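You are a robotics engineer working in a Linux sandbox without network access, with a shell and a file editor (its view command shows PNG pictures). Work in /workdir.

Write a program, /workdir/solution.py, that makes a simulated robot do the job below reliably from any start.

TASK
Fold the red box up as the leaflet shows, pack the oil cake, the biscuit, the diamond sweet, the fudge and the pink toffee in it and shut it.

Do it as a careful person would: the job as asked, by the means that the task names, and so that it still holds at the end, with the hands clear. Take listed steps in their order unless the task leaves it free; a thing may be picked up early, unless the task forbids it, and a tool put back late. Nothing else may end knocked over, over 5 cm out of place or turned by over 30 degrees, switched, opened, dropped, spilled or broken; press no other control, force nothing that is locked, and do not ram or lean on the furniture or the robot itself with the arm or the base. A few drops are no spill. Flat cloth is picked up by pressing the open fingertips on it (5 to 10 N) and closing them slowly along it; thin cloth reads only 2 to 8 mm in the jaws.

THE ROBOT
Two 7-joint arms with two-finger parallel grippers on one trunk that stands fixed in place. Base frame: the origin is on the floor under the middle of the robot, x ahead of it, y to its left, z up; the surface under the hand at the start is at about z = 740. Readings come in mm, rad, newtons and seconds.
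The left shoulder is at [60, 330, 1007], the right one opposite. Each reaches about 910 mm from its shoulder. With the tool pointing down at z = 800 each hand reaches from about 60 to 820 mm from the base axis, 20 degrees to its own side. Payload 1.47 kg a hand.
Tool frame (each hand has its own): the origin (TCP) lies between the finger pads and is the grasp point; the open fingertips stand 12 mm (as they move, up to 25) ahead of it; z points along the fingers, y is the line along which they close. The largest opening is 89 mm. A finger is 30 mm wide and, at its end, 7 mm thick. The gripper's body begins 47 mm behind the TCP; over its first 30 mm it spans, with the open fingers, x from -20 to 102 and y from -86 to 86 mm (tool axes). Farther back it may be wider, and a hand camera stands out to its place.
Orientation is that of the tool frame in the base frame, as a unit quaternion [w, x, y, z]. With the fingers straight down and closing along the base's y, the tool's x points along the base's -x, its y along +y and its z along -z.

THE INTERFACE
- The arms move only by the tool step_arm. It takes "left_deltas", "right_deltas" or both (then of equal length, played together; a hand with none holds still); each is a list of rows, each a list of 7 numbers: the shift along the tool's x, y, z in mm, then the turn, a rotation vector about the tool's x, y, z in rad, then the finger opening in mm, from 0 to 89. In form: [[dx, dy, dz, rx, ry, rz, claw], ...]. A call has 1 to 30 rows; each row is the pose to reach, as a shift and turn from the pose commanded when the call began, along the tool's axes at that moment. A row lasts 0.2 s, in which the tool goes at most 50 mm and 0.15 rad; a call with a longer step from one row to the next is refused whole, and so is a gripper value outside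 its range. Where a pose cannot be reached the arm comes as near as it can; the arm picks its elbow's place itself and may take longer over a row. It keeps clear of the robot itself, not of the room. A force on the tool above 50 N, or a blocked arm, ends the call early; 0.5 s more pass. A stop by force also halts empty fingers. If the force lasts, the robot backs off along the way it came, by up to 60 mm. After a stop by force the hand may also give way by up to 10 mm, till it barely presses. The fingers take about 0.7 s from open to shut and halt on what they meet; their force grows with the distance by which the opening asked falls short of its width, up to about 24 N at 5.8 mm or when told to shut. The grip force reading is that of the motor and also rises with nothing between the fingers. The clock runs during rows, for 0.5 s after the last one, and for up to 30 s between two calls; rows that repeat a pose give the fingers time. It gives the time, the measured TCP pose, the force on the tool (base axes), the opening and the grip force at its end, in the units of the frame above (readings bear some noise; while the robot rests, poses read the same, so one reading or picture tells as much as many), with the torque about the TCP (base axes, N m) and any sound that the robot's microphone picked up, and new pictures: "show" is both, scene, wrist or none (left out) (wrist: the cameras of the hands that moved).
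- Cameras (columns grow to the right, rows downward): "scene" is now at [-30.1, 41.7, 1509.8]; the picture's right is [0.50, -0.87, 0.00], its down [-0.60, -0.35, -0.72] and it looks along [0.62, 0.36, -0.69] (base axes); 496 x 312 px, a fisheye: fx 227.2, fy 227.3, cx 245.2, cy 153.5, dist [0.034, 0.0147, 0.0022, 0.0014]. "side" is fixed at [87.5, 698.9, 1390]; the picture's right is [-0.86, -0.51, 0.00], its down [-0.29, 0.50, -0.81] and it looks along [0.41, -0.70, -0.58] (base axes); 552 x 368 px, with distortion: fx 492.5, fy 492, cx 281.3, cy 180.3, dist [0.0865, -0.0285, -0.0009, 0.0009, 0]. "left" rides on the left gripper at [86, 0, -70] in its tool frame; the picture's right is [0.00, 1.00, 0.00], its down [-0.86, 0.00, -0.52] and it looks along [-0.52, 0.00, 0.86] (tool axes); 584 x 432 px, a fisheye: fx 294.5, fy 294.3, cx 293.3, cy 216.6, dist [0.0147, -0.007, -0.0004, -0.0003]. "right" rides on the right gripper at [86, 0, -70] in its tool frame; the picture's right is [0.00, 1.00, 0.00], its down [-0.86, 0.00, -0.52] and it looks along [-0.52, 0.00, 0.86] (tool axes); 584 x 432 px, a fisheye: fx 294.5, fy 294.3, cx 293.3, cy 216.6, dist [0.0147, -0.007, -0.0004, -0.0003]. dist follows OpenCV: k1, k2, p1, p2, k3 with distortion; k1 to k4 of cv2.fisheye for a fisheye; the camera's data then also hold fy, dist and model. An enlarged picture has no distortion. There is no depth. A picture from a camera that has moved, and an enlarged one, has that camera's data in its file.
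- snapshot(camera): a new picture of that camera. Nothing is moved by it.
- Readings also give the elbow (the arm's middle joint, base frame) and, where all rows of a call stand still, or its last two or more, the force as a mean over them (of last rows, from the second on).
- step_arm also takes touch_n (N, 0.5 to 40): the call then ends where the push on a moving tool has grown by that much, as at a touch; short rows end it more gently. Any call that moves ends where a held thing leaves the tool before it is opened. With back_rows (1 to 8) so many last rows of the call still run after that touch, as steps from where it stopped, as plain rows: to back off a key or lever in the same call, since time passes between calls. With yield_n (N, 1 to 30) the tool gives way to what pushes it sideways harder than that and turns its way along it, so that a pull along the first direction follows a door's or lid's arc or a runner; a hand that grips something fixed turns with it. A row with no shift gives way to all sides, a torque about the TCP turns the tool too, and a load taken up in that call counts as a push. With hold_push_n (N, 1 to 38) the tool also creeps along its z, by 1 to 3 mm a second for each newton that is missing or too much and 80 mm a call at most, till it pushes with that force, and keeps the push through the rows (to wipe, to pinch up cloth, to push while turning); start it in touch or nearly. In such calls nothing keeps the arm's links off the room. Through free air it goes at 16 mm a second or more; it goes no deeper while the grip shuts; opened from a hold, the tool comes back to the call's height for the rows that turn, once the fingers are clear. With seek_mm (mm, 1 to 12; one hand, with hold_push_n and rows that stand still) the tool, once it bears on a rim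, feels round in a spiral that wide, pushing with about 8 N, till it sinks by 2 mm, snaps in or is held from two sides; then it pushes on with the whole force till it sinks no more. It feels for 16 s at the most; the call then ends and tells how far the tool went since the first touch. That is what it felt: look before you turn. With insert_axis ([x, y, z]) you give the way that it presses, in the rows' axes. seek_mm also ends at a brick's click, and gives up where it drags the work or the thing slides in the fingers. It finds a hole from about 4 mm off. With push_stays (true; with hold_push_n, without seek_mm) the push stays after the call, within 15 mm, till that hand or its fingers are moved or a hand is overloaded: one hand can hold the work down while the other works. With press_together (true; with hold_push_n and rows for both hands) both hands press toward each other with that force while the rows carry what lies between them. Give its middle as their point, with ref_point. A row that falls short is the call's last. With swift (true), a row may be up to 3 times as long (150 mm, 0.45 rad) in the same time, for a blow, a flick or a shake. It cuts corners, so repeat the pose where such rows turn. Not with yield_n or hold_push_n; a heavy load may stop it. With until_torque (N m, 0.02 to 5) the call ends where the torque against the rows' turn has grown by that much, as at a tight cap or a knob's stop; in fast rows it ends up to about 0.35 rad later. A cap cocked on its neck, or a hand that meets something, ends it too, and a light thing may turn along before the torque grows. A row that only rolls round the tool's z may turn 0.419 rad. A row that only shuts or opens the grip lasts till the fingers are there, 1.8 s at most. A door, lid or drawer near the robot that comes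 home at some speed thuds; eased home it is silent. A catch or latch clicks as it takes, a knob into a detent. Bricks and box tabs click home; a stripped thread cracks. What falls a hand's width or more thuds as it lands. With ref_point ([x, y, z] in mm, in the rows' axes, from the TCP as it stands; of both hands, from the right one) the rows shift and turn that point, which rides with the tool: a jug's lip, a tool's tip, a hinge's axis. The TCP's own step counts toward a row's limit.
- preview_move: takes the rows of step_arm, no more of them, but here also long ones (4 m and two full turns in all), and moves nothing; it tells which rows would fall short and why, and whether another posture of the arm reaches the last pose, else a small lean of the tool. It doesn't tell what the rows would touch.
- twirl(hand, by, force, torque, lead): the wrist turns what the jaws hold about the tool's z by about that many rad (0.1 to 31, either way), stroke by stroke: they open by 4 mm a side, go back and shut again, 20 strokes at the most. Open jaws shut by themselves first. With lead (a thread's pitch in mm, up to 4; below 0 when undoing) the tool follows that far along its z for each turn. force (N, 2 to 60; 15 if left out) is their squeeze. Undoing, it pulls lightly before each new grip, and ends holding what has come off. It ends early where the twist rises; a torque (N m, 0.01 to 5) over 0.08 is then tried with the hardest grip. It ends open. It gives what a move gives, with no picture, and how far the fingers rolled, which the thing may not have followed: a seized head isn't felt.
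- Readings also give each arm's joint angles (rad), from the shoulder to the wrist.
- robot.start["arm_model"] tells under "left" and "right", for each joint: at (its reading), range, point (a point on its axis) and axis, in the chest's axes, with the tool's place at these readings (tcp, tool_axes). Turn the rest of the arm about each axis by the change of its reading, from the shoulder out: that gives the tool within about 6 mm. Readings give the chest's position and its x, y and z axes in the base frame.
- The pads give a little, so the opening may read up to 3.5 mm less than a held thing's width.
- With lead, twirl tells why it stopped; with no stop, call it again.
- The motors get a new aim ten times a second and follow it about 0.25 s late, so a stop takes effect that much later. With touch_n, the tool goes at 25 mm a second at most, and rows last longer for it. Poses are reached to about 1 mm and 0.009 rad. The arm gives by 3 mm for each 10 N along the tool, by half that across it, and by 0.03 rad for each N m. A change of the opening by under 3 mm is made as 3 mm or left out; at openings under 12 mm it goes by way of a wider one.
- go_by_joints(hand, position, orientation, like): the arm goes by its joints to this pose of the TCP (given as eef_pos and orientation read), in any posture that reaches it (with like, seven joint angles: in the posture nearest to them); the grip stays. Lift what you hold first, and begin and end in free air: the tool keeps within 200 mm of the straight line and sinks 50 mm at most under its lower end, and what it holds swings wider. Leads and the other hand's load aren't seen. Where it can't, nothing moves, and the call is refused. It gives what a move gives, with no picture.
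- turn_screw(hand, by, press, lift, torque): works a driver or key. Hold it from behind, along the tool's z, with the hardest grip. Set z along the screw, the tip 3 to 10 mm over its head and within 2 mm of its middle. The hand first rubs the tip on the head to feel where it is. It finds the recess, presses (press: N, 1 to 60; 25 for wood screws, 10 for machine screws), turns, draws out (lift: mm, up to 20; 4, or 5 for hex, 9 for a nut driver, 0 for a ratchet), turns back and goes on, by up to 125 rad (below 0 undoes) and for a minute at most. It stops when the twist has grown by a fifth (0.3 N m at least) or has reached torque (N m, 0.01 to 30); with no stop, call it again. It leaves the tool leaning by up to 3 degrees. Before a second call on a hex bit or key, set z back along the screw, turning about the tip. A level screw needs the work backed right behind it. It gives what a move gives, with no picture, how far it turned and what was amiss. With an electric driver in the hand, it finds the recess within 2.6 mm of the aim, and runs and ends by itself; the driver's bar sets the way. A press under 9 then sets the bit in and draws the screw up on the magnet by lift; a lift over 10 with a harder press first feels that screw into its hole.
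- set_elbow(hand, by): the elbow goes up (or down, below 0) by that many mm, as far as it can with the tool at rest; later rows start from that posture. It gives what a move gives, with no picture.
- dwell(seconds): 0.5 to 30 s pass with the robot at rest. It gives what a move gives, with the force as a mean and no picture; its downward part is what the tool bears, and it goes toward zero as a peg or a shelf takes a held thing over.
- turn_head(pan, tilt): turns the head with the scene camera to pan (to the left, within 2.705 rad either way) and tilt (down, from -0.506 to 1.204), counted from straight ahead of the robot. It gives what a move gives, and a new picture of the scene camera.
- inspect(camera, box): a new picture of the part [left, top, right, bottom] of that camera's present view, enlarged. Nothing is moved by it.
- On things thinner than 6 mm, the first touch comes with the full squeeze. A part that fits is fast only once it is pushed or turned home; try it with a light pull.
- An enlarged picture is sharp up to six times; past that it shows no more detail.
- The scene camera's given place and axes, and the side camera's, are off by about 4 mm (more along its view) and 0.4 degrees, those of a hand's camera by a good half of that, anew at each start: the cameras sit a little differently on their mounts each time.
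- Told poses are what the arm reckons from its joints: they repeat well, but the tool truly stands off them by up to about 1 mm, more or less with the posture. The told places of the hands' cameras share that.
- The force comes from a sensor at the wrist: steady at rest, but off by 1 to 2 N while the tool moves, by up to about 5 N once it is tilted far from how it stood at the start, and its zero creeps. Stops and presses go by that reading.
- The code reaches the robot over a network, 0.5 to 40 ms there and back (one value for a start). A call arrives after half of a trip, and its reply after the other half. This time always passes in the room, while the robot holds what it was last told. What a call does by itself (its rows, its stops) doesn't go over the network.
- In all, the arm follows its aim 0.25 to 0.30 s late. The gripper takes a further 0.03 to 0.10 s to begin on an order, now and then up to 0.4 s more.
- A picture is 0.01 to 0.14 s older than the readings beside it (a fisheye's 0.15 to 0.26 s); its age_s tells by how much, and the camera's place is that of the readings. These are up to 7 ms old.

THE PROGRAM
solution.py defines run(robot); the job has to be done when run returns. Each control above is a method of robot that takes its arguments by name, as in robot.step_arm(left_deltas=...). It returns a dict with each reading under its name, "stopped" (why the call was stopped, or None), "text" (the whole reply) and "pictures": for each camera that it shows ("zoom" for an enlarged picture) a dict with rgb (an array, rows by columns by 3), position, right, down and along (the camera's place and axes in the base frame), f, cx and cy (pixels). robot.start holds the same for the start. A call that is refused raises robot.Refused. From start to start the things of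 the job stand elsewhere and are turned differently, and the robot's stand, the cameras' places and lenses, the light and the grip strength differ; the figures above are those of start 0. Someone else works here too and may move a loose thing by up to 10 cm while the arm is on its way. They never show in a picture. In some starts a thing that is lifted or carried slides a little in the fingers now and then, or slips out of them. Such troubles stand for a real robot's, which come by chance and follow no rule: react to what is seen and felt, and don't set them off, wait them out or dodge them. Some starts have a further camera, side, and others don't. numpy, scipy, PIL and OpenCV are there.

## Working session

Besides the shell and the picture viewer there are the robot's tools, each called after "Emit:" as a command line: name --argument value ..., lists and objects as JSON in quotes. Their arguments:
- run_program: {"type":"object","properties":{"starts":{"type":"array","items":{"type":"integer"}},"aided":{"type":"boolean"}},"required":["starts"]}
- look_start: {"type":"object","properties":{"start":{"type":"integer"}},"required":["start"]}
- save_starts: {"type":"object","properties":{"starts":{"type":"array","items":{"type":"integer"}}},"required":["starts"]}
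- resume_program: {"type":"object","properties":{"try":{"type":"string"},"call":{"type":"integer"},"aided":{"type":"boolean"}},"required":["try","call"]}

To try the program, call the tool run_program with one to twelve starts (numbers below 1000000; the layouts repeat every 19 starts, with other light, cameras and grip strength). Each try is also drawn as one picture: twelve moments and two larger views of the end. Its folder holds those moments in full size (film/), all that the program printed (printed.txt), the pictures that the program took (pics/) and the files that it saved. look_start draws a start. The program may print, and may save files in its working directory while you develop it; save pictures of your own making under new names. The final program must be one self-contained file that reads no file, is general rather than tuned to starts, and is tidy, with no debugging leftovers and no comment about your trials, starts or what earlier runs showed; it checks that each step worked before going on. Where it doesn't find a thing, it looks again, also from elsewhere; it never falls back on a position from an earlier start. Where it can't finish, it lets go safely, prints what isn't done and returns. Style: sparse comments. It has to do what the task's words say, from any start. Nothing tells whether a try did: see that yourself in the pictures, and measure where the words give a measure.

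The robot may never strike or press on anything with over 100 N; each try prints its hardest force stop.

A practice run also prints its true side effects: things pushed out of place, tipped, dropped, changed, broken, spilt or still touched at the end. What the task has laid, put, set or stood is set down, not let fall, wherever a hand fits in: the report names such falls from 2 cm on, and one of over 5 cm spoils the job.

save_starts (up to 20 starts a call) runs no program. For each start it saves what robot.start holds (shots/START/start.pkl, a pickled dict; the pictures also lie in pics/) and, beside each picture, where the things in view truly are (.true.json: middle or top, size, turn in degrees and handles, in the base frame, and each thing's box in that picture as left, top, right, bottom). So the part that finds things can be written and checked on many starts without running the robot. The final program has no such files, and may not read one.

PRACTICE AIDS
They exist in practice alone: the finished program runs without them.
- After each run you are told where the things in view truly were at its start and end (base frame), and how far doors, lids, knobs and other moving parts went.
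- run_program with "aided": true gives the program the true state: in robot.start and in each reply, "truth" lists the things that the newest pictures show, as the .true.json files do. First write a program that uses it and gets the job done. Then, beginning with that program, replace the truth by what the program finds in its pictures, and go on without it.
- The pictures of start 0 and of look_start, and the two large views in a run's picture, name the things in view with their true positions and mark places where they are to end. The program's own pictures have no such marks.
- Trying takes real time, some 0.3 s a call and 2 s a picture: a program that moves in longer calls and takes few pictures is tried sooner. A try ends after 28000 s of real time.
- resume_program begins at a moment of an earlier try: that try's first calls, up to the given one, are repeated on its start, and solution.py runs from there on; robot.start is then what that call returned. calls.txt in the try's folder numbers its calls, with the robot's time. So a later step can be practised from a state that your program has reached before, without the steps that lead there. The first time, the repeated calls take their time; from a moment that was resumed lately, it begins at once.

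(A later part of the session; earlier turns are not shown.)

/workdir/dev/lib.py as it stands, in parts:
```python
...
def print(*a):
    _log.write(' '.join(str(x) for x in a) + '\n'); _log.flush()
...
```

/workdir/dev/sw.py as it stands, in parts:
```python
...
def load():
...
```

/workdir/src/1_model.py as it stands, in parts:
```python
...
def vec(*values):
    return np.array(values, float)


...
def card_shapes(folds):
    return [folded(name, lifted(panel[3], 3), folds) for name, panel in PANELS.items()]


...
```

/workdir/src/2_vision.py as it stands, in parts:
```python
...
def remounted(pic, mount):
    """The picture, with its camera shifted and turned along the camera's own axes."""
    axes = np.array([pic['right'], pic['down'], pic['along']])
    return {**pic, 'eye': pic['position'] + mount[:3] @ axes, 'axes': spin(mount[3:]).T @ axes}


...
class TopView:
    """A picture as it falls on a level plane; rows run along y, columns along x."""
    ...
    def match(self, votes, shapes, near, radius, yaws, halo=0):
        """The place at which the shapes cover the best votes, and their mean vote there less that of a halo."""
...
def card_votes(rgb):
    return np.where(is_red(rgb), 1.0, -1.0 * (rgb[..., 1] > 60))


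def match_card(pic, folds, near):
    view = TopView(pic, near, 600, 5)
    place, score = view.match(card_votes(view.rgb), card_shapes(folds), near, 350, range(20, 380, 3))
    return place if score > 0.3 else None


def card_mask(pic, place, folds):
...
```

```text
truly, at the end (base frame, mm): red box middle [452.0, -132.0, 741.0], turned -180.0 degrees; oil cake middle [495.0, -149.0, 757.0], turned -178.0 degrees; red box inside top [452.0, -134.0, 743.0], turned -180.0 degrees; biscuit middle [473.0, -96.0, 751.0], turned -111.0 degrees; diamond sweet middle [447.0, -158.0, 751.0], turned -122.0 degrees; fudge middle [414.0, -104.0, 753.0], turned 179.0 degrees; pink toffee middle [406.0, -161.0, 752.0], turned -179.0 degrees; red box lid middle [452.0, -139.0, 791.0], turned to 93.1 degrees (shut 90.0, open 0.0); red box right lid wing middle [376.0, -136.0, 771.0], turned to 93.2 degrees (shut 90.0, open 0.0); red box right side middle [370.0, -132.0, 767.0], turned to 89.7 degrees (shut 90.0, open 0.0); red box right back ear middle [398.0, -211.0, 767.0], turned to 89.4 degrees (shut 90.0, open 0.0); red box back wall middle [452.0, -214.0, 767.0], turned to 87.5 degrees (shut 90.0, open 0.0); red box wall top middle [451.0, -53.0, 792.0], turned to 85.1 degrees (shut 90.0, open 0.0); red box right front ear middle [399.0, -54.0, 767.0], turned to 89.6 degrees (shut 90.0, open 0.0); red box lid flap middle [451.0, -62.0, 769.0], turned to 86.6 degrees (shut 90.0, open 0.0); red box inner wall middle [451.0, -57.0, 767.0], turned to 94.1 degrees (shut 90.0, open 0.0)
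truly, parts that move: red box back wall turns from 90 (shut) to 0 (open) degrees: -0 at the start, -0.1 to 90.5 on the way, 87.5 at the end; red box right back ear turns from 90 (shut) to 0 (open) degrees: 0 at the start, -39.2 to 154.4 on the way, 89.4 at the end; red box right side turns from 90 (shut) to 0 (open) degrees: -0 at the start, -0 to 149.5 on the way, 89.7 at the end; red box left back ear turns from 90 (shut) to 0 (open) degrees: 0 at the start, -27.9 to 152 on the way, 89.4 at the end; red box lid turns from 90 (shut) to 0 (open) degrees: 0 at the start, -0.8 to 93.1 on the way, 93.1 at the end; red box left side turns from 90 (shut) to 0 (open) degrees: -0 at the start, -0 to 146.7 on the way, 89.2 at the end; red box right lid wing turns from 90 (shut) to 0 (open) degrees: 0 at the start, -0.1 to 157.2 on the way, 93.2 at the end; red box left lid wing turns from 90 (shut) to 0 (open) degrees: 0 at the start, -0.1 to 159.6 on the way, 94.6 at the end

start 207: the program ran to its end; ended at 745 s after 344 calls; force stops 0; side effects: none; picture: runs/070_start207/film.png
truly, at the start (base frame, mm): red box middle [381.0, -149.0, 741.0], turned -83.0 degrees; oil cake middle [380.0, 39.0, 762.0], turned -72.0 degrees; red box inside top [383.0, -149.0, 743.0], turned -83.0 degrees; biscuit middle [396.0, 120.0, 756.0], turned -72.0 degrees; diamond sweet middle [458.0, 65.0, 756.0], turned -64.0 degrees; fudge middle [474.0, 146.0, 758.0], turned 12.0 degrees; pink toffee middle [535.0, 90.0, 757.0], turned -79.0 degrees; red box back wall middle [487.0, -136.0, 741.0], turned to -0.0 degrees (shut 90.0, open 0.0); red box right side middle [395.0, -255.0, 741.0], turned to -0.0 degrees (shut 90.0, open 0.0); red box right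 back ear middle [500.0, -241.0, 741.0], turned to 0.0 degrees (shut 90.0, open 0.0); red box left side middle [367.0, -44.0, 741.0], turned to 0.0 degrees (shut 90.0, open 0.0); red box left back ear middle [472.0, -30.0, 741.0], turned to 0.0 degrees (shut 90.0, open 0.0); red box lid middle [587.0, -122.0, 741.0], turned to 0.0 degrees (shut 90.0, open 0.0); red box front wall middle [275.0, -163.0, 741.0], turned to -0.0 degrees (shut 90.0, open 0.0); cotton wick middle [445.0, 252.0, 757.0], turned 90.0 degrees; cotton wick middle [395.0, 252.0, 757.0], turned 90.0 degrees
truly, at the end (base frame, mm): red box middle [449.0, -137.0, 741.0], turned -180.0 degrees; oil cake middle [491.0, -155.0, 757.0], turned 30.0 degrees; red box inside top [449.0, -139.0, 743.0], turned -180.0 degrees; biscuit middle [468.0, -103.0, 751.0], turned 128.0 degrees; diamond sweet middle [440.0, -165.0, 751.0], turned 58.0 degrees; pink toffee middle [400.0, -167.0, 752.0], turned 1.0 degrees; red box lid middle [449.0, -144.0, 790.0], turned to 93.5 degrees (shut 90.0, open 0.0); red box right lid wing middle [373.0, -142.0, 771.0], turned to 93.3 degrees (shut 90.0, open 0.0); red box right side middle [367.0, -138.0, 767.0], turned to 89.4 degrees (shut 90.0, open 0.0); red box right back ear middle [395.0, -216.0, 767.0], turned to 89.4 degrees (shut 90.0, open 0.0); red box back wall middle [449.0, -220.0, 767.0], turned to 87.6 degrees (shut 90.0, open 0.0); red box wall top middle [448.0, -59.0, 792.0], turned to 85.5 degrees (shut 90.0, open 0.0); red box right front ear middle [396.0, -59.0, 767.0], turned to 89.6 degrees (shut 90.0, open 0.0); red box lid flap middle [448.0, -67.0, 768.0], turned to 86.2 degrees (shut 90.0, open 0.0); red box inner wall middle [448.0, -63.0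, 767.0], turned to 93.7 degrees (shut 90.0, open 0.0); red box left back ear middle [503.0, -215.0, 767.0], turned to 89.4 degrees (shut 90.0, open 0.0)
truly, parts that move: red box back wall turns from 90 (shut) to 0 (open) degrees: -0 at the start, -0.1 to 90.5 on the way, 87.6 at the end; red box right side turns from 90 (shut) to 0 (open) degrees: -0 at the start, -0 to 148.3 on the way, 89.4 at the end; red box right back ear turns from 90 (shut) to 0 (open) degrees: 0 at the start, -34.1 to 153 on the way, 89.4 at the end; red box left side turns from 90 (shut) to 0 (open) degrees: 0 at the start, 0 to 147 on the way, 89.4 at the end; red box left back ear turns from 90 (shut) to 0 (open) degrees: 0 at the start, -28.6 to 153.2 on the way, 89.4 at the end; red box lid turns from 90 (shut) to 0 (open) degrees: 0 at the start, -0.7 to 93.5 on the way, 93.5 at the end; red box front wall turns from 90 (shut) to 0 (open) degrees: -0 at the start, -0 to 90.6 on the way, 89.4 at the end; red box right lid wing turns from 90 (shut) to 0 (open) degrees: 0 at the start, -0.5 to 157.2 on the way, 93.3 at the end

start 200: the program ran to its end; ended at 707 s after 321 calls; force stops 0; side effects: none; picture: runs/070_start200/film.png
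truly, at the start (base frame, mm): red box middle [451.0, -76.0, 741.0], turned -124.0 degrees; oil cake middle [757.0, 173.0, 762.0], turned 92.0 degrees; red box inside top [452.0, -77.0, 743.0], turned -124.0 degrees; biscuit middle [718.0, 100.0, 756.0], turned 92.0 degrees; diamond sweet middle [675.0, 171.0, 756.0], turned 100.0 degrees; fudge middle [636.0, 98.0, 758.0], turned 176.0 degrees; pink toffee middle [593.0, 168.0, 757.0], turned 85.0 degrees; red box right side middle [391.0, -165.0, 741.0], turned to -0.0 degrees (shut 90.0, open 0.0); red box right back ear middle [479.0, -224.0, 741.0], turned to 0.0 degrees (shut 90.0, open 0.0); red box back wall middle [539.0, -136.0, 741.0], turned to -0.0 degrees (shut 90.0, open 0.0); red box right front ear middle [302.0, -104.0, 741.0], turned to -0.0 degrees (shut 90.0, open 0.0); red box front wall middle [362.0, -17.0, 741.0], turned to -0.0 degrees (shut 90.0, open 0.0); red box right lid wing middle [572.0, -274.0, 741.0], turned to 0.0 degrees (shut 90.0, open 0.0); red box wall top middle [339.0, -1.0, 741.0], turned to -0.0 degrees (shut 90.0, open 0.0); red box left side middle [510.0, 12.0, 741.0], turned to -0.0 degrees (shut 90.0, open 0.0); red box lid middle [623.0, -193.0, 741.0], turned to 0.0 degrees (shut 90.0, open 0.0)
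truly, at the end (base frame, mm): red box middle [450.0, -131.0, 741.0], turned -180.0 degrees; oil cake middle [493.0, -149.0, 757.0], turned 147.0 degrees; red box inside top [450.0, -133.0, 743.0], turned -180.0 degrees; biscuit middle [470.0, -98.0, 751.0], turned -93.0 degrees; diamond sweet middle [445.0, -158.0, 751.0], turned -123.0 degrees; fudge middle [415.0, -102.0, 753.0], turned 178.0 degrees; pink toffee middle [404.0, -160.0, 752.0], turned -180.0 degrees; red box lid middle [450.0, -138.0, 789.0], turned to 94.5 degrees (shut 90.0, open 0.0); red box right lid wing middle [374.0, -136.0, 769.0], turned to 92.9 degrees (shut 90.0, open 0.0); red box right side middle [369.0, -132.0, 767.0], turned to 89.8 degrees (shut 90.0, open 0.0); red box right back ear middle [397.0, -210.0, 767.0], turned to 89.4 degrees (shut 90.0, open 0.0); red box back wall middle [451.0, -214.0, 767.0], turned to 87.6 degrees (shut 90.0, open 0.0); red box wall top middle [450.0, -53.0, 792.0], turned to 86.3 degrees (shut 90.0, open 0.0); red box right front ear middle [398.0, -53.0, 767.0], turned to 89.6 degrees (shut 90.0, open 0.0); red box lid flap middle [450.0, -61.0, 765.0], turned to 85.3 degrees (shut 90.0, open 0.0); red box inner wall middle [450.0, -57.0, 767.0], turned to 92.9 degrees (shut 90.0, open 0.0)
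truly, parts that move: red box right side turns from 90 (shut) to 0 (open) degrees: -0 at the start, -0 to 149.5 on the way, 89.8 at the end; red box right back ear turns from 90 (shut) to 0 (open) degrees: 0 at the start, -39.2 to 154.4 on the way, 89.4 at the end; red box back wall turns from 90 (shut) to 0 (open) degrees: -0 at the start, -0 to 90.5 on the way, 87.6 at the end; red box right front ear turns from 90 (shut) to 0 (open) degrees: -0 at the start, -39.3 to 149.4 on the way, 89.6 at the end; red box front wall turns from 90 (shut) to 0 (open) degrees: -0 at the start, -0 to 90.6 on the way, 89.4 at the end; red box right lid wing turns from 90 (shut) to 0 (open) degrees: 0 at the start, -0.5 to 156.7 on the way, 92.9 at the end; red box wall top turns from 90 (shut) to 0 (open) degrees: -0 at the start, -0 to 88 on the way, 86.3 at the end; red box left side turns from 90 (shut) to 0 (open) degrees: -0 at the start, -0 to 148 on the way, 89.1 at the end

start 202: the program ran to its end; ended at 721 s after 325 calls; force stops 0; side effects: none; picture: runs/070_start202/film.png
truly, at the start (base frame, mm): red box middle [376.0, -167.0, 741.0], turned -100.0 degrees; oil cake middle [387.0, 79.0, 762.0], turned -106.0 degrees; red box inside top [378.0, -167.0, 743.0], turned -100.0 degrees; biscuit middle [446.0, 137.0, 756.0], turned -106.0 degrees; diamond sweet middle [466.0, 57.0, 756.0], turned -98.0 degrees; fudge middle [525.0, 115.0, 758.0], turned -22.0 degrees; pink toffee middle [545.0, 35.0, 757.0], turned -113.0 degrees; cotton wick middle [445.0, 252.0, 757.0], turned 90.0 degrees; cotton wick middle [395.0, 252.0, 757.0], turned 90.0 degrees; cotton wick middle [495.0, 252.0, 757.0], turned 90.0 degrees; leaf-lined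 board middle [476.0, 92.0, 744.0], turned -106.0 degrees; red box back wall middle [481.0, -185.0, 741.0], turned to -0.0 degrees (shut 90.0, open 0.0); cotton wick middle [545.0, 252.0, 757.0], turned 90.0 degrees; red box right side middle [358.0, -272.0, 741.0], turned to 0.0 degrees (shut 90.0, open 0.0); red box right back ear middle [462.0, -290.0, 741.0], turned to 0.0 degrees (shut 90.0, open 0.0); oil cup middle [442.0, 324.0, 751.0], turned 90.0 degrees
truly, at the end (base frame, mm): red box middle [451.0, -144.0, 741.0], turned -180.0 degrees; oil cake middle [492.0, -163.0, 757.0], turned -4.0 degrees; red box inside top [451.0, -146.0, 743.0], turned -180.0 degrees; biscuit middle [471.0, -111.0, 751.0], turned 64.0 degrees; diamond sweet middle [445.0, -171.0, 751.0], turned 58.0 degrees; pink toffee middle [403.0, -173.0, 752.0], turned 1.0 degrees; red box lid middle [451.0, -151.0, 789.0], turned to 94.1 degrees (shut 90.0, open 0.0); red box right lid wing middle [375.0, -149.0, 770.0], turned to 92.8 degrees (shut 90.0, open 0.0); red box right side middle [369.0, -144.0, 767.0], turned to 89.6 degrees (shut 90.0, open 0.0); red box right back ear middle [398.0, -222.0, 767.0], turned to 89.4 degrees (shut 90.0, open 0.0); red box back wall middle [451.0, -226.0, 767.0], turned to 87.6 degrees (shut 90.0, open 0.0); red box wall top middle [451.0, -65.0, 792.0], turned to 86.6 degrees (shut 90.0, open 0.0); red box right front ear middle [398.0, -66.0, 767.0], turned to 89.6 degrees (shut 90.0, open 0.0); red box lid flap middle [451.0, -74.0, 766.0], turned to 85.6 degrees (shut 90.0, open 0.0); red box inner wall middle [451.0, -69.0, 767.0], turned to 92.5 degrees (shut 90.0, open 0.0); red box left back ear middle [505.0, -222.0, 767.0], turned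 to 89.5 degrees (shut 90.0, open 0.0)
truly, parts that move: red box back wall turns from 90 (shut) to 0 (open) degrees: -0 at the start, -0 to 90.5 on the way, 87.6 at the end; red box right side turns from 90 (shut) to 0 (open) degrees: 0 at the start, 0 to 148.4 on the way, 89.6 at the end; red box right back ear turns from 90 (shut) to 0 (open) degrees: 0 at the start, -34.8 to 153.1 on the way, 89.4 at the end; red box left side turns from 90 (shut) to 0 (open) degrees: -0 at the start, -0 to 146.8 on the way, 89.1 at the end; red box left back ear turns from 90 (shut) to 0 (open) degrees: 0 at the start, -27.9 to 150.8 on the way, 89.5 at the end; red box front wall turns from 90 (shut) to 0 (open) degrees: -0 at the start, -0 to 90.6 on the way, 89.4 at the end; red box lid turns from 90 (shut) to 0 (open) degrees: 0 at the start, -0.7 to 94.1 on the way, 94.1 at the end; red box right front ear turns from 90 (shut) to 0 (open) degrees: -0 at the start, -34.8 to 149.2 on the way, 89.6 at the end

start 203: the program ran to its end; ended at 728 s after 327 calls; force stops 0; side effects: none; picture: runs/070_start203/film.png
truly, at the start (base frame, mm): red box middle [402.0, -33.0, 741.0], turned -98.0 degrees; oil cake middle [599.0, 198.0, 762.0], turned 68.0 degrees; red box inside top [404.0, -33.0, 743.0], turned -98.0 degrees; biscuit middle [534.0, 147.0, 756.0], turned 68.0 degrees; diamond sweet middle [523.0, 229.0, 756.0], turned 76.0 degrees; fudge middle [458.0, 177.0, 758.0], turned 152.0 degrees; pink toffee middle [447.0, 259.0, 757.0], turned 61.0 degrees; red box back wall middle [508.0, -47.0, 741.0], turned to -0.0 degrees (shut 90.0, open 0.0); red box right back ear middle [493.0, -153.0, 741.0], turned to 0.0 degrees (shut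 90.0, open 0.0); cotton wick middle [445.0, 352.0, 757.0], turned 90.0 degrees; cotton wick middle [395.0, 352.0, 757.0], turned 90.0 degrees; red box lid middle [609.0, -61.0, 741.0], turned to 0.0 degrees (shut 90.0, open 0.0); red box right lid wing middle [599.0, -157.0, 741.0], turned to 0.0 degrees (shut 90.0, open 0.0); cotton wick middle [495.0, 352.0, 757.0], turned 90.0 degrees; red box right side middle [388.0, -139.0, 741.0], turned to -0.0 degrees (shut 90.0, open 0.0); cotton wick middle [345.0, 352.0, 757.0], turned 90.0 degrees
truly, at the end (base frame, mm): red box middle [452.0, -132.0, 741.0], turned 180.0 degrees; oil cake middle [494.0, -150.0, 757.0], turned 169.0 degrees; red box inside top [452.0, -134.0, 743.0], turned 180.0 degrees; biscuit middle [472.0, -97.0, 751.0], turned -123.0 degrees; diamond sweet middle [445.0, -157.0, 751.0], turned -123.0 degrees; fudge middle [412.0, -101.0, 753.0], turned 178.0 degrees; pink toffee middle [405.0, -160.0, 752.0], turned 180.0 degrees; red box lid middle [452.0, -139.0, 788.0], turned to 94.8 degrees (shut 90.0, open 0.0); red box right lid wing middle [376.0, -136.0, 769.0], turned to 92.8 degrees (shut 90.0, open 0.0); red box right side middle [370.0, -132.0, 767.0], turned to 89.7 degrees (shut 90.0, open 0.0); red box right back ear middle [398.0, -210.0, 767.0], turned to 89.4 degrees (shut 90.0, open 0.0); red box back wall middle [451.0, -215.0, 767.0], turned to 87.7 degrees (shut 90.0, open 0.0); red box wall top middle [452.0, -53.0, 792.0], turned to 87.0 degrees (shut 90.0, open 0.0); red box right front ear middle [400.0, -53.0, 767.0], turned to 89.6 degrees (shut 90.0, open 0.0); red box inner wall middle [452.0, -57.0, 767.0], turned to 92.2 degrees (shut 90.0, open 0.0); red box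 lid flap middle [452.0, -62.0, 764.0], turned to 84.9 degrees (shut 90.0, open 0.0)
truly, parts that move: red box back wall turns from 90 (shut) to 0 (open) degrees: -0 at the start, -0.1 to 90.5 on the way, 87.7 at the end; red box right back ear turns from 90 (shut) to 0 (open) degrees: 0 at the start, -43.9 to 153.1 on the way, 89.4 at the end; red box lid turns from 90 (shut) to 0 (open) degrees: 0 at the start, -0.8 to 94.8 on the way, 94.8 at the end; red box right lid wing turns from 90 (shut) to 0 (open) degrees: 0 at the start, -0.4 to 156.3 on the way, 92.8 at the end; red box right side turns from 90 (shut) to 0 (open) degrees: -0 at the start, -0 to 150.6 on the way, 89.7 at the end; red box left back ear turns from 90 (shut) to 0 (open) degrees: 0 at the start, -30.2 to 150.2 on the way, 89.5 at the end; red box left lid wing turns from 90 (shut) to 0 (open) degrees: 0 at the start, 0 to 161.5 on the way, 95.7 at the end; red box left side turns from 90 (shut) to 0 (open) degrees: -0 at the start, -0 to 147.4 on the way, 89.1 at the end

start 205: the program ran to its end; ended at 706 s after 316 calls; force stops 0; side effects: none; picture: runs/070_start205/film.png
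truly, at the start (base frame, mm): red box middle [509.0, -204.0, 742.0], turned 167.0 degrees; oil cake middle [456.0, 61.0, 762.0], turned -73.0 degrees; red box inside top [508.0, -206.0, 743.0], turned 167.0 degrees; biscuit middle [475.0, 142.0, 756.0], turned -73.0 degrees; diamond sweet middle [535.0, 85.0, 756.0], turned -65.0 degrees; fudge middle [554.0, 166.0, 758.0], turned 11.0 degrees; pink toffee middle [614.0, 108.0, 757.0], turned -80.0 degrees; red box left back ear middle [589.0, -331.0, 742.0], turned to 0.0 degrees (shut 90.0, open 0.0); red box left side middle [613.0, -227.0, 742.0], turned to 0.0 degrees (shut 90.0, open 0.0); leaflet middle [790.0, -186.0, 873.0], turned -89.0 degrees; cotton wick middle [445.0, 302.0, 757.0], turned 90.0 degrees; cotton wick middle [395.0, 302.0, 757.0], turned 90.0 degrees; red box back wall middle [485.0, -308.0, 742.0], turned to -0.2 degrees (shut 90.0, open 0.0); cotton wick middle [495.0, 302.0, 757.0], turned 90.0 degrees; leaf-lined board middle [525.0, 119.0, 744.0], turned -73.0 degrees; red box left lid wing middle [557.0, -431.0, 742.0], turned to -0.0 degrees (shut 90.0, open 0.0)
truly, at the end (base frame, mm): red box middle [451.0, -133.0, 741.0], turned -180.0 degrees; oil cake middle [493.0, -151.0, 757.0], turned 28.0 degrees; red box inside top [451.0, -134.0, 743.0], turned -180.0 degrees; biscuit middle [471.0, -99.0, 751.0], turned 96.0 degrees; diamond sweet middle [443.0, -160.0, 751.0], turned 58.0 degrees; fudge middle [412.0, -103.0, 753.0], turned 178.0 degrees; pink toffee middle [403.0, -161.0, 752.0], turned 0.0 degrees; red box lid middle [451.0, -140.0, 790.0], turned to 93.5 degrees (shut 90.0, open 0.0); red box right lid wing middle [375.0, -137.0, 771.0], turned to 93.1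 degrees (shut 90.0, open 0.0); red box right side middle [369.0, -133.0, 767.0], turned to 89.4 degrees (shut 90.0, open 0.0); red box right back ear middle [398.0, -211.0, 767.0], turned to 89.4 degrees (shut 90.0, open 0.0); red box back wall middle [451.0, -215.0, 767.0], turned to 87.6 degrees (shut 90.0, open 0.0); red box wall top middle [451.0, -54.0, 792.0], turned to 85.7 degrees (shut 90.0, open 0.0); red box right front ear middle [399.0, -54.0, 767.0], turned to 89.6 degrees (shut 90.0, open 0.0); red box lid flap middle [451.0, -62.0, 768.0], turned to 86.3 degrees (shut 90.0, open 0.0); red box inner wall middle [451.0, -58.0, 767.0], turned to 93.5 degrees (shut 90.0, open 0.0)
truly, parts that move: red box left back ear turns from 90 (shut) to 0 (open) degrees: 0 at the start, -29.4 to 151.9 on the way, 89.4 at the end; red box left side turns from 90 (shut) to 0 (open) degrees: 0 at the start, 0 to 147.2 on the way, 89.1 at the end; red box back wall turns from 90 (shut) to 0 (open) degrees: -0.2 at the start, -0.2 to 90.5 on the way, 87.6 at the end; red box left lid wing turns from 90 (shut) to 0 (open) degrees: -0 at the start, -0 to 161.3 on the way, 96 at the end; red box left front ear turns from 90 (shut) to 0 (open) degrees: 0.3 at the start, -29.4 to 146.9 on the way, 89.6 at the end; red box lid turns from 90 (shut) to 0 (open) degrees: 0.5 at the start, -0.8 to 93.5 on the way, 93.5 at the end; red box front wall turns from 90 (shut) to 0 (open) degrees: 0.3 at the start, 0 to 90.6 on the way, 89.4 at the end; red box right lid wing turns from 90 (shut) to 0 (open) degrees: -0 at the start, -0.1 to 156.9 on the way, 93.1 at the end

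start 208: the program ran to its end; ended at 716 s after 316 calls; force stops 0; side effects: none; picture: runs/070_start208/film.png
truly, at the start (base frame, mm): red box middle [385.0, -151.0, 741.0], turned -115.0 degrees; oil cake middle [395.0, 141.0, 762.0], turned -112.0 degrees; red box inside top [387.0, -151.0, 743.0], turned -115.0 degrees; biscuit middle [461.0, 193.0, 756.0], turned -112.0 degrees; diamond sweet middle [471.0, 111.0, 756.0], turned -104.0 degrees; fudge middle [537.0, 162.0, 758.0], turned -28.0 degrees; pink toffee middle [547.0, 80.0, 757.0], turned -119.0 degrees; red box back wall middle [482.0, -196.0, 741.0], turned to -0.0 degrees (shut 90.0, open 0.0); red box right back ear middle [436.0, -292.0, 741.0], turned to 0.0 degrees (shut 90.0, open 0.0); red box lid middle [574.0, -240.0, 741.0], turned to 0.0 degrees (shut 90.0, open 0.0); red box left back ear middle [527.0, -100.0, 741.0], turned to 0.0 degrees (shut 90.0, open 0.0); leaf-lined board middle [485.0, 144.0, 744.0], turned -112.0 degrees; red box right lid wing middle [535.0, -328.0, 741.0], turned to 0.0 degrees (shut 90.0, open 0.0); red box right side middle [340.0, -247.0, 741.0], turned to -0.0 degrees (shut 90.0, open 0.0); red box left lid wing middle [618.0, -154.0, 741.0], turned to 0.0 degrees (shut 90.0, open 0.0); red box left side middle [431.0, -54.0, 741.0], turned to -0.0 degrees (shut 90.0, open 0.0)
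truly, at the end (base frame, mm): red box middle [452.0, -131.0, 741.0], turned 180.0 degrees; oil cake middle [493.0, -148.0, 757.0], turned -12.0 degrees; red box inside top [452.0, -133.0, 743.0], turned 180.0 degrees; biscuit middle [471.0, -95.0, 751.0], turned 57.0 degrees; diamond sweet middle [445.0, -157.0, 751.0], turned 57.0 degrees; fudge middle [412.0, -101.0, 753.0], turned -2.0 degrees; pink toffee middle [405.0, -159.0, 752.0], turned 0.0 degrees; red box lid middle [452.0, -138.0, 789.0], turned to 94.2 degrees (shut 90.0, open 0.0); red box right lid wing middle [377.0, -135.0, 770.0], turned to 94.9 degrees (shut 90.0, open 0.0); red box right side middle [370.0, -131.0, 767.0], turned to 89.6 degrees (shut 90.0, open 0.0); red box right back ear middle [398.0, -209.0, 767.0], turned to 89.6 degrees (shut 90.0, open 0.0); red box back wall middle [452.0, -214.0, 767.0], turned to 87.6 degrees (shut 90.0, open 0.0); red box wall top middle [452.0, -52.0, 792.0], turned to 82.0 degrees (shut 90.0, open 0.0); red box right front ear middle [400.0, -52.0, 767.0], turned to 89.6 degrees (shut 90.0, open 0.0); red box lid flap middle [452.0, -61.0, 766.0], turned to 85.5 degrees (shut 90.0, open 0.0); red box inner wall middle [452.0, -56.0, 768.0], turned to 97.1 degrees (shut 90.0, open 0.0)
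truly, parts that move: red box back wall turns from 90 (shut) to 0 (open) degrees: -0 at the start, -0 to 90.5 on the way, 87.6 at the end; red box right back ear turns from 90 (shut) to 0 (open) degrees: 0 at the start, -43.6 to 153.6 on the way, 89.6 at the end; red box lid turns from 90 (shut) to 0 (open) degrees: 0 at the start, -0.7 to 94.2 on the way, 94.2 at the end; red box left back ear turns from 90 (shut) to 0 (open) degrees: 0 at the start, -34.2 to 151.4 on the way, 89.6 at the end; red box right lid wing turns from 90 (shut) to 0 (open) degrees: 0 at the start, -0.3 to 160.1 on the way, 94.9 at the end; red box right side turns from 90 (shut) to 0 (open) degrees: -0 at the start, -0 to 150.6 on the way, 89.6 at the end; red box left lid wing turns from 90 (shut) to 0 (open) degrees: 0 at the start, 0 to 162.7 on the way, 96.9 at the end; red box left side turns from 90 (shut) to 0 (open) degrees: -0 at the start, -0 to 148.3 on the way, 88.9 at the end

start 218: the program ran to its end; ended at 704 s after 324 calls; force stops 0; side effects: none; picture: runs/070_start218/film.png
truly, at the start (base frame, mm): red box middle [417.0, -115.0, 741.0], turned -110.0 degrees; oil cake middle [445.0, 86.0, 762.0], turned -101.0 degrees; red box inside top [419.0, -116.0, 743.0], turned -110.0 degrees; biscuit middle [499.0, 149.0, 756.0], turned -101.0 degrees; diamond sweet middle [525.0, 71.0, 756.0], turned -93.0 degrees; fudge middle [579.0, 134.0, 758.0], turned -17.0 degrees; pink toffee middle [606.0, 55.0, 757.0], turned -108.0 degrees; cotton wick middle [395.0, 252.0, 757.0], turned 90.0 degrees; cotton wick middle [445.0, 252.0, 757.0], turned 90.0 degrees; red box right side middle [381.0, -216.0, 741.0], turned to -0.0 degrees (shut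 90.0, open 0.0); cotton wick middle [495.0, 252.0, 757.0], turned 90.0 degrees; oil cup middle [442.0, 324.0, 751.0], turned 90.0 degrees; red box right back ear middle [481.0, -252.0, 741.0], turned to 0.0 degrees (shut 90.0, open 0.0); cotton wick middle [545.0, 252.0, 757.0], turned 90.0 degrees; red box back wall middle [518.0, -152.0, 741.0], turned to -0.0 degrees (shut 90.0, open 0.0); red box right front ear middle [280.0, -179.0, 741.0], turned to -0.0 degrees (shut 90.0, open 0.0)
truly, at the end (base frame, mm): red box middle [451.0, -132.0, 741.0], turned -179.0 degrees; oil cake middle [492.0, -150.0, 757.0], turned 1.0 degrees; red box inside top [451.0, -133.0, 743.0], turned -179.0 degrees; biscuit middle [470.0, -99.0, 751.0], turned 69.0 degrees; diamond sweet middle [444.0, -160.0, 751.0], turned 57.0 degrees; fudge middle [413.0, -103.0, 753.0], turned -1.0 degrees; pink toffee middle [404.0, -162.0, 752.0], turned 1.0 degrees; red box lid middle [452.0, -139.0, 790.0], turned to 93.4 degrees (shut 90.0, open 0.0); red box right lid wing middle [375.0, -136.0, 771.0], turned to 91.9 degrees (shut 90.0, open 0.0); red box right side middle [370.0, -132.0, 767.0], turned to 89.4 degrees (shut 90.0, open 0.0); red box right back ear middle [398.0, -210.0, 767.0], turned to 89.4 degrees (shut 90.0, open 0.0); red box back wall middle [452.0, -214.0, 767.0], turned to 87.5 degrees (shut 90.0, open 0.0); red box wall top middle [451.0, -53.0, 792.0], turned to 86.7 degrees (shut 90.0, open 0.0); red box right front ear middle [398.0, -54.0, 767.0], turned to 89.6 degrees (shut 90.0, open 0.0); red box lid flap middle [451.0, -61.0, 768.0], turned to 86.3 degrees (shut 90.0, open 0.0); red box inner wall middle [451.0, -57.0, 767.0], turned to 92.5 degrees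 (shut 90.0, open 0.0)
truly, parts that move: red box right side turns from 90 (shut) to 0 (open) degrees: -0 at the start, -0 to 148.6 on the way, 89.4 at the end; red box right back ear turns from 90 (shut) to 0 (open) degrees: 0 at the start, -35.4 to 152.5 on the way, 89.4 at the end; red box back wall turns from 90 (shut) to 0 (open) degrees: -0 at the start, -0 to 90.5 on the way, 87.5 at the end; red box right front ear turns from 90 (shut) to 0 (open) degrees: -0 at the start, -35.4 to 149.3 on the way, 89.6 at the end; red box front wall turns from 90 (shut) to 0 (open) degrees: -0 at the start, -0 to 90.6 on the way, 89.4 at the end; red box wall top turns from 90 (shut) to 0 (open) degrees: -0 at the start, -0 to 89 on the way, 86.7 at the end; red box left front ear turns from 90 (shut) to 0 (open) degrees: -0 at the start, -29.8 to 148.5 on the way, 89.6 at the end; red box left side turns from 90 (shut) to 0 (open) degrees: -0 at the start, -0 to 147.3 on the way, 89.1 at the end

start 214: the program ran to its end; ended at 688 s after 307 calls; force stops 0; side effects: none; picture: runs/070_start214/film.png
truly, at the start (base frame, mm): red box middle [357.0, -36.0, 741.0], turned -169.0 degrees; oil cake middle [502.0, 185.0, 762.0], turned -90.0 degrees; red box inside top [357.0, -38.0, 743.0], turned -169.0 degrees; biscuit middle [542.0, 257.0, 756.0], turned -90.0 degrees; diamond sweet middle [584.0, 186.0, 756.0], turned -82.0 degrees; fudge middle [624.0, 258.0, 758.0], turned -6.0 degrees; pink toffee middle [666.0, 187.0, 757.0], turned -97.0 degrees; red box left back ear middle [481.0, -120.0, 741.0], turned to 0.0 degrees (shut 90.0, open 0.0); red box left side middle [461.0, -16.0, 741.0], turned to -0.0 degrees (shut 90.0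, open 0.0); oil cup middle [496.0, 424.0, 751.0], turned 90.0 degrees; red box back wall middle [377.0, -141.0, 741.0], turned to -0.0 degrees (shut 90.0, open 0.0); cotton wick middle [445.0, 352.0, 757.0], turned 90.0 degrees; cotton wick middle [495.0, 352.0, 757.0], turned 90.0 degrees; oil cup middle [392.0, 424.0, 751.0], turned 90.0 degrees; oil cup middle [444.0, 500.0, 751.0], turned 90.0 degrees; cotton wick middle [395.0, 352.0, 757.0], turned 90.0 degrees
truly, at the end (base frame, mm): red box middle [451.0, -132.0, 741.0], turned -180.0 degrees; oil cake middle [492.0, -149.0, 757.0], turned 12.0 degrees; red box inside top [451.0, -134.0, 743.0], turned -180.0 degrees; biscuit middle [470.0, -96.0, 751.0], turned 80.0 degrees; diamond sweet middle [444.0, -158.0, 751.0], turned 58.0 degrees; fudge middle [411.0, -102.0, 753.0], turned -1.0 degrees; pink toffee middle [403.0, -160.0, 752.0], turned 1.0 degrees; red box lid middle [451.0, -139.0, 791.0], turned to 92.5 degrees (shut 90.0, open 0.0); red box right lid wing middle [375.0, -137.0, 772.0], turned to 94.1 degrees (shut 90.0, open 0.0); red box right side middle [369.0, -133.0, 767.0], turned to 89.4 degrees (shut 90.0, open 0.0); red box right back ear middle [398.0, -211.0, 767.0], turned to 89.4 degrees (shut 90.0, open 0.0); red box back wall middle [452.0, -215.0, 767.0], turned to 87.5 degrees (shut 90.0, open 0.0); red box wall top middle [450.0, -54.0, 792.0], turned to 90.3 degrees (shut 90.0, open 0.0); red box right front ear middle [398.0, -54.0, 767.0], turned to 89.6 degrees (shut 90.0, open 0.0); red box lid flap middle [450.0, -62.0, 771.0], turned to 87.1 degrees (shut 90.0, open 0.0); red box inner wall middle [450.0, -57.0, 767.0], turned to 88.9 degrees (shut 90.0, open 0.0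)
truly, parts that move: red box left back ear turns from 90 (shut) to 0 (open) degrees: 0 at the start, -38 to 149.5 on the way, 89.4 at the end; red box left side turns from 90 (shut) to 0 (open) degrees: -0 at the start, -0 to 149.2 on the way, 89.4 at the end; red box back wall turns from 90 (shut) to 0 (open) degrees: -0 at the start, -0.1 to 90.5 on the way, 87.5 at the end; red box left lid wing turns from 90 (shut) to 0 (open) degrees: 0 at the start, 0 to 162.1 on the way, 96.4 at the end; red box right side turns from 90 (shut) to 0 (open) degrees: -0 at the start, -0 to 152 on the way, 89.4 at the end; red box right back ear turns from 90 (shut) to 0 (open) degrees: 0 at the start, -49.1 to 153.6 on the way, 89.4 at the end; red box right front ear turns from 90 (shut) to 0 (open) degrees: -0 at the start, -49.1 to 150.9 on the way, 89.6 at the end; red box front wall turns from 90 (shut) to 0 (open) degrees: -0 at the start, -0 to 90.6 on the way, 89.4 at the end
```

```bash
cd /workdir; for d in runs/070_*; do echo "## $d $(cat $d/printed.txt | cut -c1-60) $(grep -c 'swing<fly' $d/log.txt)"; grep -E "False|STOP|REFUSED|Error|let_go \(" $d/log.txt | cut -c1-120 | head -5; done; grep -E "fly|swing" runs/070_start191/log.txt | sed -E 's/F=\[[^]]*\]//' | cut -c1-230 | tail -32
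```

```text
## runs/070_start190  0
## runs/070_start191 Gave up: a move was stopped (out of reach). Not done: pack t 0
   == put ('fudge', array([ 414.2, -101. ,  358.3]), 0) -> False [ 452.3 -129.8  180.3]   
   == let_go () -> None [ 527.3 -444.8   38. ]   
   == let_go () -> None [ 527.3 -444.8   38. ]   
## runs/070_start192  1
   == pick  -> False [ 450.7 -154.8  181. ]   
   == pack ('oil cake',) -> False [ 450.7 -154.8  181. ]   
## runs/070_start200  0
## runs/070_start202  1
## runs/070_start203  1
## runs/070_start205  0
## runs/070_start206  0
## runs/070_start207  0
   == pick  -> False [ 447.  -137.3  180.8]   
   == pack ('biscuit',) -> False [ 447.  -137.3  180.8]   
## runs/070_start208  1
## runs/070_start214  0
## runs/070_start218  1
[49] 94.8 swing<stand_aside go_by_joints |l  w=88.8 q=[ -29  -39   -2  137   -1   82 -121]
[50] 95.5 swing<stand_aside go_by_joints |r  w=88.8 q=[-39 -37  -1 136  -1  81 -40]
[74] 148.9 swing<turn_left go_by_joints |l  w=88.3 q=[ 33   6   5 115  -1  60 132]
[116] 239.2 swing<turn_left go_by_joints |l  w=88.8 q=[ 31   6   7 114  -1  60 -48]
[141] 284.9 swing<turn_left go_by_joints |l  w=88.8 q=[ 42   6  -4 114   0  60  41]
[158] 317.6 swing<turn_left go_by_joints |l  w=88.3 q=[ 35   6   3 114  -1  60  42]
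[176] 351.6 fly<grip_wall  |l  w=40.0 q=[ 60  26 -16 105   9  51  43]
[213] 483.5 fly<view  |l  w=88.8 q=[ 68  23 -12  82   5  76  56] LLW=96 BW=38
[215] 488.8 fly<view  |l  w=88.8 q=[  27   14   -9   91    2   76 -143]
[217] 491.9 fly<view  |l  w=88.8 q=[ 31  12 -22 109   5  60 -83]
[219] 494.6 fly<view  |l  w=88.8 q=[ 22  25 -22  91  10  66 -92]
[221] 497.4 fly<pick  |l  w=62.9 q=[ 22  32 -18  98  12  52 -91]
[229] 512.5 fly<put  |l  w=40.8 gf=1.9 q=[ 67  46 -28  78  23  61  47] <oil cake [495.0, -148.0, 817.0] -157.0 0>
[234] 525.6 fly<view  |l  w=88.8 q=[ 80  25 -28  82  12  76  52]
[236] 527.6 fly<view  |l  w=88.8 q=[ 69  39 -29  73  19  73  60]
[238] 531.4 fly<view  |l  w=88.8 q=[ 32  23 -23  95  10  64 -84]
[240] 533.4 fly<pick  |l  w=64.8 q=[ 33  31 -21 101  14  51 -85]
[247] 549.4 fly<put  |l  w=48.1 gf=5.5 q=[ 82  42 -45  94  34  58 105] <biscuit [473.0, -96.0, 809.0] -89.0 0>
[252] 562.8 fly<view  |l  w=88.8 q=[ 84  26 -34  82  14  77  50]
[254] 564.8 fly<view  |l  w=88.8 q=[ 79  30 -40  91  20  67  56]
[256] 568.7 fly<view  |l  w=88.8 q=[ 46  12 -41 112   9  59 -90]
[258] 570.6 fly<pick  |l  w=47.2 q=[  43   22  -36  118   18   46 -108]
[264] 585.0 fly<put  |l  w=31.6 gf=5.9 q=[ 83  46 -43  85  34  62  56] <diamond sweet [448.0, -156.0, 808.0] -123.0 1>
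[269] 597.6 fly<view  |l  w=88.8 q=[ 92  28 -45  81  20  78  47]
[271] 599.6 fly<view  |l  w=88.8 q=[ 85  39 -46  80  28  73  58]
[273] 603.5 fly<view  |l  w=88.8 q=[ 61  10 -46 114   9  59 -80]
[275] 607.4 fly<pick  |l  w=45.6 q=[ 68  27 -53 118  29  48   7]
[281] 619.9 fly<put  |l  w=29.7 gf=4.0 q=[ 89  34 -44 105  29  53  30] <red box [440.0, -201.0, 741.0] -172.0 0> <oil cake [485.0, -208.0, 757.0] -150.0 0> <biscuit [456.0, -159.0, 751.0] -81.0 0> <diamond sweet [440.0, -222.0, 75
[284] 625.7 fly<put  |l  w=29.7 gf=3.5 q=[ 68  27 -53 118  29  48   7] <fudge [535.0, 171.0, 799.0] -171.0 5>
[289] 637.2 fly<view  |l  w=88.8 q=[ 93  29 -46  81  21  78  46]
[291] 641.5 swing<stand_aside go_by_joints |l  w=88.8 q=[ -30  -39   -2  137   -1   82 -121]
[292] 643.6 swing<stand_aside go_by_joints |r  w=88.8 q=[-39 -37  -1 136  -1  81 -40]
```

```bash
cd /workdir; grep -A22 -E "^\[281\]" runs/070_start191/log.txt | cut -c1-200; cat > dev/dbg.py <<'E'
import sys; sys.path.insert(0,'dev')
from tone import *
D=pickle.load(open('runs/070_start191/data.pkl','rb'))
out=[]
for d in D:
    if d['n']<289: continue
    pic=remounted(d['pic'],d['mounts'][d['cam']]); b=d['all']['red box']; true=vec(*b['centre'][:2],b['yaw'])
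    print(d['n'],d['cam'],d['place'],true)
    a=np.uint8(pic['rgb'])[...,::-1].copy()
    c,_=cv2.findContours(np.uint8(card_mask(pic,true,d['folds'])),0,1); cv2.drawContours(a,c,-1,(255,0,0),1)
    if d['cam']=='scene':
        p=match_card(pic,d['folds'],d['place']); print(p, d['folds'])
        view = TopView(pic, d['place'], 600, 5)
        print(view.match(card_votes(view.rgb), card_shapes(d['folds']), d['place'], 350, range(20, 380, 3)), view.match(card_votes(view.rgb), card_shapes(d['folds']), true, 350, [true[2]]))
        c,_=cv2.findContours(np.uint8(card_mask(pic,p,d['folds'])),0,1); cv2.drawContours(a,c,-1,(0,255,0),1)
    out.append(cv2.resize(a,(int(a.shape[1]*432/a.shape[0]),432)))
cv2.imwrite('v/a.png',np.hstack(out[:2]))
E
python3 dev/dbg.py
```

```text
[281] 619.9 fly<put  |l F=[ 0.5  0.6 -0.1] w=29.7 gf=4.0 q=[ 89  34 -44 105  29  53  30] <red box [440.0, -201.0, 741.0] -172.0 0> <oil cake [485.0, -208.0, 757.0] -150.0 0> <biscuit [456.0, -159.0, 7
[282] 622.3 touch<put  |l F=[0.6 0.4 0.8] w=29.7 gf=3.3 <fudge [413.0, -101.0, 787.0] 179.0 5>
[283] 623.1 put<g  |l F=[0.5 0.4 0. ] w=29.7 gf=3.9 <fudge [413.0, -101.0, 800.0] 178.0 5>
   == put ('fudge', array([ 414.2, -101. ,  358.3]), 0) -> False [ 452.3 -129.8  180.3]   
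[284] 625.7 fly<put  |l F=[ 0.2  0.3 -0.1] w=29.7 gf=3.5 q=[ 68  27 -53 118  29  48   7] <fudge [535.0, 171.0, 799.0] -171.0 5>
[285] 629.6 touch<put  |l F=[ 0.5  0.2 -0.1] w=29.7 gf=3.9 <fudge [536.0, 170.0, 766.0] -171.0 5>
[286] 631.3 touch<put  |l F=[0.3 0.5 0.4] w=29.7 gf=3.5 <fudge [536.0, 171.0, 760.0] -171.0 5>
[287] 632.9 put<g  |l F=[0.5 0.4 0.2] w=37.5
[288] 634.0 put<g  |l F=[0.6 0.4 0.2] w=37.5
   == put ('fudge', array([537.2, 170.8, 369. ]), 0) -> True [ 452.3 -129.8  180.3]   
[289] 637.2 fly<view  |l F=[0.7 0.9 0.1] w=88.8 q=[ 93  29 -46  81  21  78  46]
[290]  picture<view snapshot
[291] 641.5 swing<stand_aside go_by_joints |l F=[0.4 0.4 0.4] w=88.8 q=[ -30  -39   -2  137   -1   82 -121]
[292] 643.6 swing<stand_aside go_by_joints |r F=[-0.6  0.2 -0.2] w=88.8 q=[-39 -37  -1 136  -1  81 -40]
[293] 644.7 find_card<look turn_head
[294]  picture<find_card snapshot
[295] 650.0 overview<look  |r F=[ 0.4 -0.7 -0.2] w=88.8 ERR=[-114.6 -245.     2. ] ERRrot=[ -1.  -3. 552.] ODD right hand out of reach, approached as far as the arm can: row 15 (row 15: the arm would 
[296] 650.8 overview<look  |r F=[ 0.4 -0.6 -0.3] w=88.8 ERR=[-114.6 -245.     2. ] ERRrot=[ -4.  -1. 552.] ODD right hand out of reach, approached as far as the arm can: row 1 (row 1: the arm would me
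[297] 651.6 overview<look  |r F=[ 0.4 -0.6 -0.3] w=88.8 ERR=[-114.6 -245.     2. ] ERRrot=[ -4.  -1. 552.] ODD right hand out of reach, approached as far as the arm can: row 1 (row 1: the arm would me
[298] 652.4 overview<look  |r F=[ 0.3 -0.5 -0.3] w=88.8 ERR=[-114.6 -245.     2. ] ERRrot=[ -4.  -1. 552.] ODD right hand out of reach, approached as far as the arm can: row 1 (row 1: the arm would me
[299] 653.1 overview<look  |r F=[ 0.3 -0.5 -0.2] w=88.8 ERR=[-114.6 -245.     2. ] ERRrot=[ -4.  -1. 552.] ODD right hand out of reach, approached as far as the arm can: row 1 (row 1: the arm would me
[300] 653.9 overview<look  |r F=[ 0.4 -0.4 -0.2] w=88.8 ERR=[-114.6 -245.     2. ] ERRrot=[ -4.  -1. 552.] ODD right hand out of reach, approached as far as the arm can: row 1 (row 1: the arm would me
[301] 654.7 overview<look  |r F=[ 0.4 -0.8 -0.3] w=88.8 ERR=[-114.6 -245.     2. ] ERRrot=[ -4.  -1. 552.] ODD right hand out of reach, approached as far as the arm can: row 1 (row 1: the arm would me
290 left [ 452.34 -129.81  180.31] [ 440. -201. -172.]
294 scene [ 452.34 -129.81  180.31] [ 440. -201. -172.]
[ 527.34 -444.81   38.  ] {('side', 1): 90, ('ear', 1, 1): 82, ('ear', 1, -1): 82, ('side', -1): 90, ('ear', -1, 1): 82, ('ear', -1, -1): 82, 'front': 90, 'top': 90, 'inner': 90, 'back': np.float64(40.446694272441846), ('wing', 1): 92, ('wing', -1): 92, 'tuck': 60}
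(array([ 527.34, -444.81,   38.  ]), 0.8506107330322266) (array([ 442.34, -209.81, -172.  ]), 0.8375207781791687)
```

View /workdir/v/a.png

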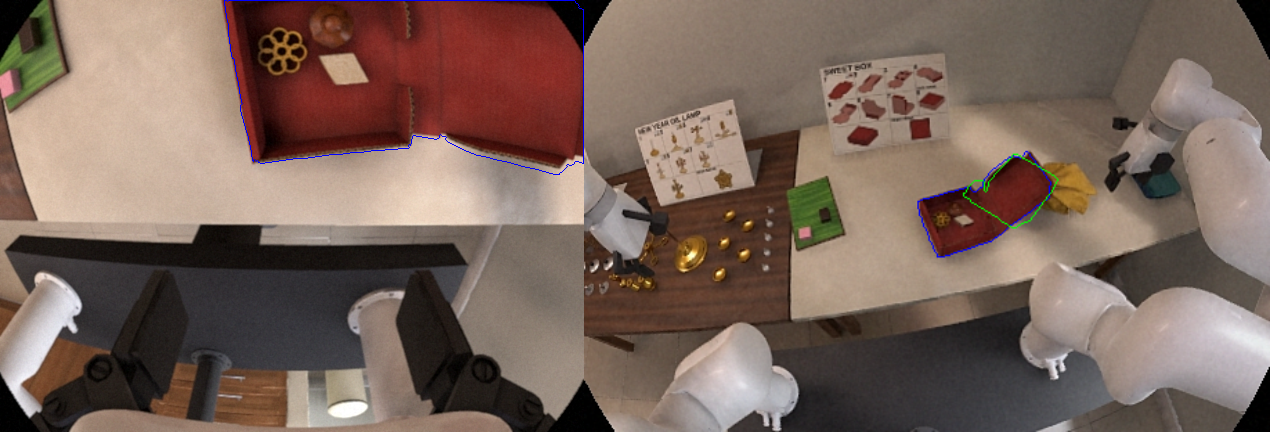

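```bash
cd /workdir; python3 - <<'E'
import re,glob,ast,numpy as np
for f in sorted(glob.glob('runs/0[5-7]*/log.txt')):
    last={}
    for l in open(f):
        for m in re.finditer(r'<([a-z -]+) (\[[^]]*\]) (\S+) (\S+)>',l):
            n,p=m.group(1),np.array(ast.literal_eval(m.group(2)))
            w=l.split()[2] if l.startswith('[') else ''
            if n in last and np.linalg.norm(p-last[n])>20 and abs(p[2]-last[n][2])<2 and not re.match('slide|arrange',w) and (n=='red box' or not ('put' in w)) and f[5:8]>='056' and 'start190' not in f and '068_start9' not in f:
                print(f[5:-8],l.split()[0],w,n,(p-last[n])[:2],m.group(3))
            last[n]=p
E
grep -h "see " runs/0{69,70}_*/log.txt | awk '{n=$2; for(i=1;i<=NF;i++) if($i ~ /^err/){s=$(i-1)}; if (s<0.5) print n, s}' | sort | uniq -c | awk '{printf "%s:%s(%s) ", $2,$3,$1}'
```

```text
058_start7 [295] touch<pick pink toffee [47.  8.] 102.0
069_start195 [119] fold_ear<g red box [ -4. -20.] -168.0
069_start195 [271] touch<pick fudge [-40. -19.] -6.0
069_start196 [250] touch<pick diamond sweet [-20.  15.] -79.0
070_start191 [281] fly<put red box [-12. -69.] -172.0
biscuit:0.42(1) biscuit:0.44(2) biscuit:0.45(3) biscuit:0.46(5) biscuit:0.47(3) biscuit:0.48(3) biscuit:0.49(6) diamond:0.17(1) diamond:0.39(1) diamond:0.46(1) diamond:0.47(1) diamond:0.48(1) fudge:0.19(2) fudge:0.26(2) fudge:0.39(1) fudge:0.4(1) fudge:0.43(2) fudge:0.46(1) fudge:0.47(2) fudge:0.48(1) oil:0.1(2) oil:0.15(1) oil:0.45(2) oil:0.46(1) 
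```

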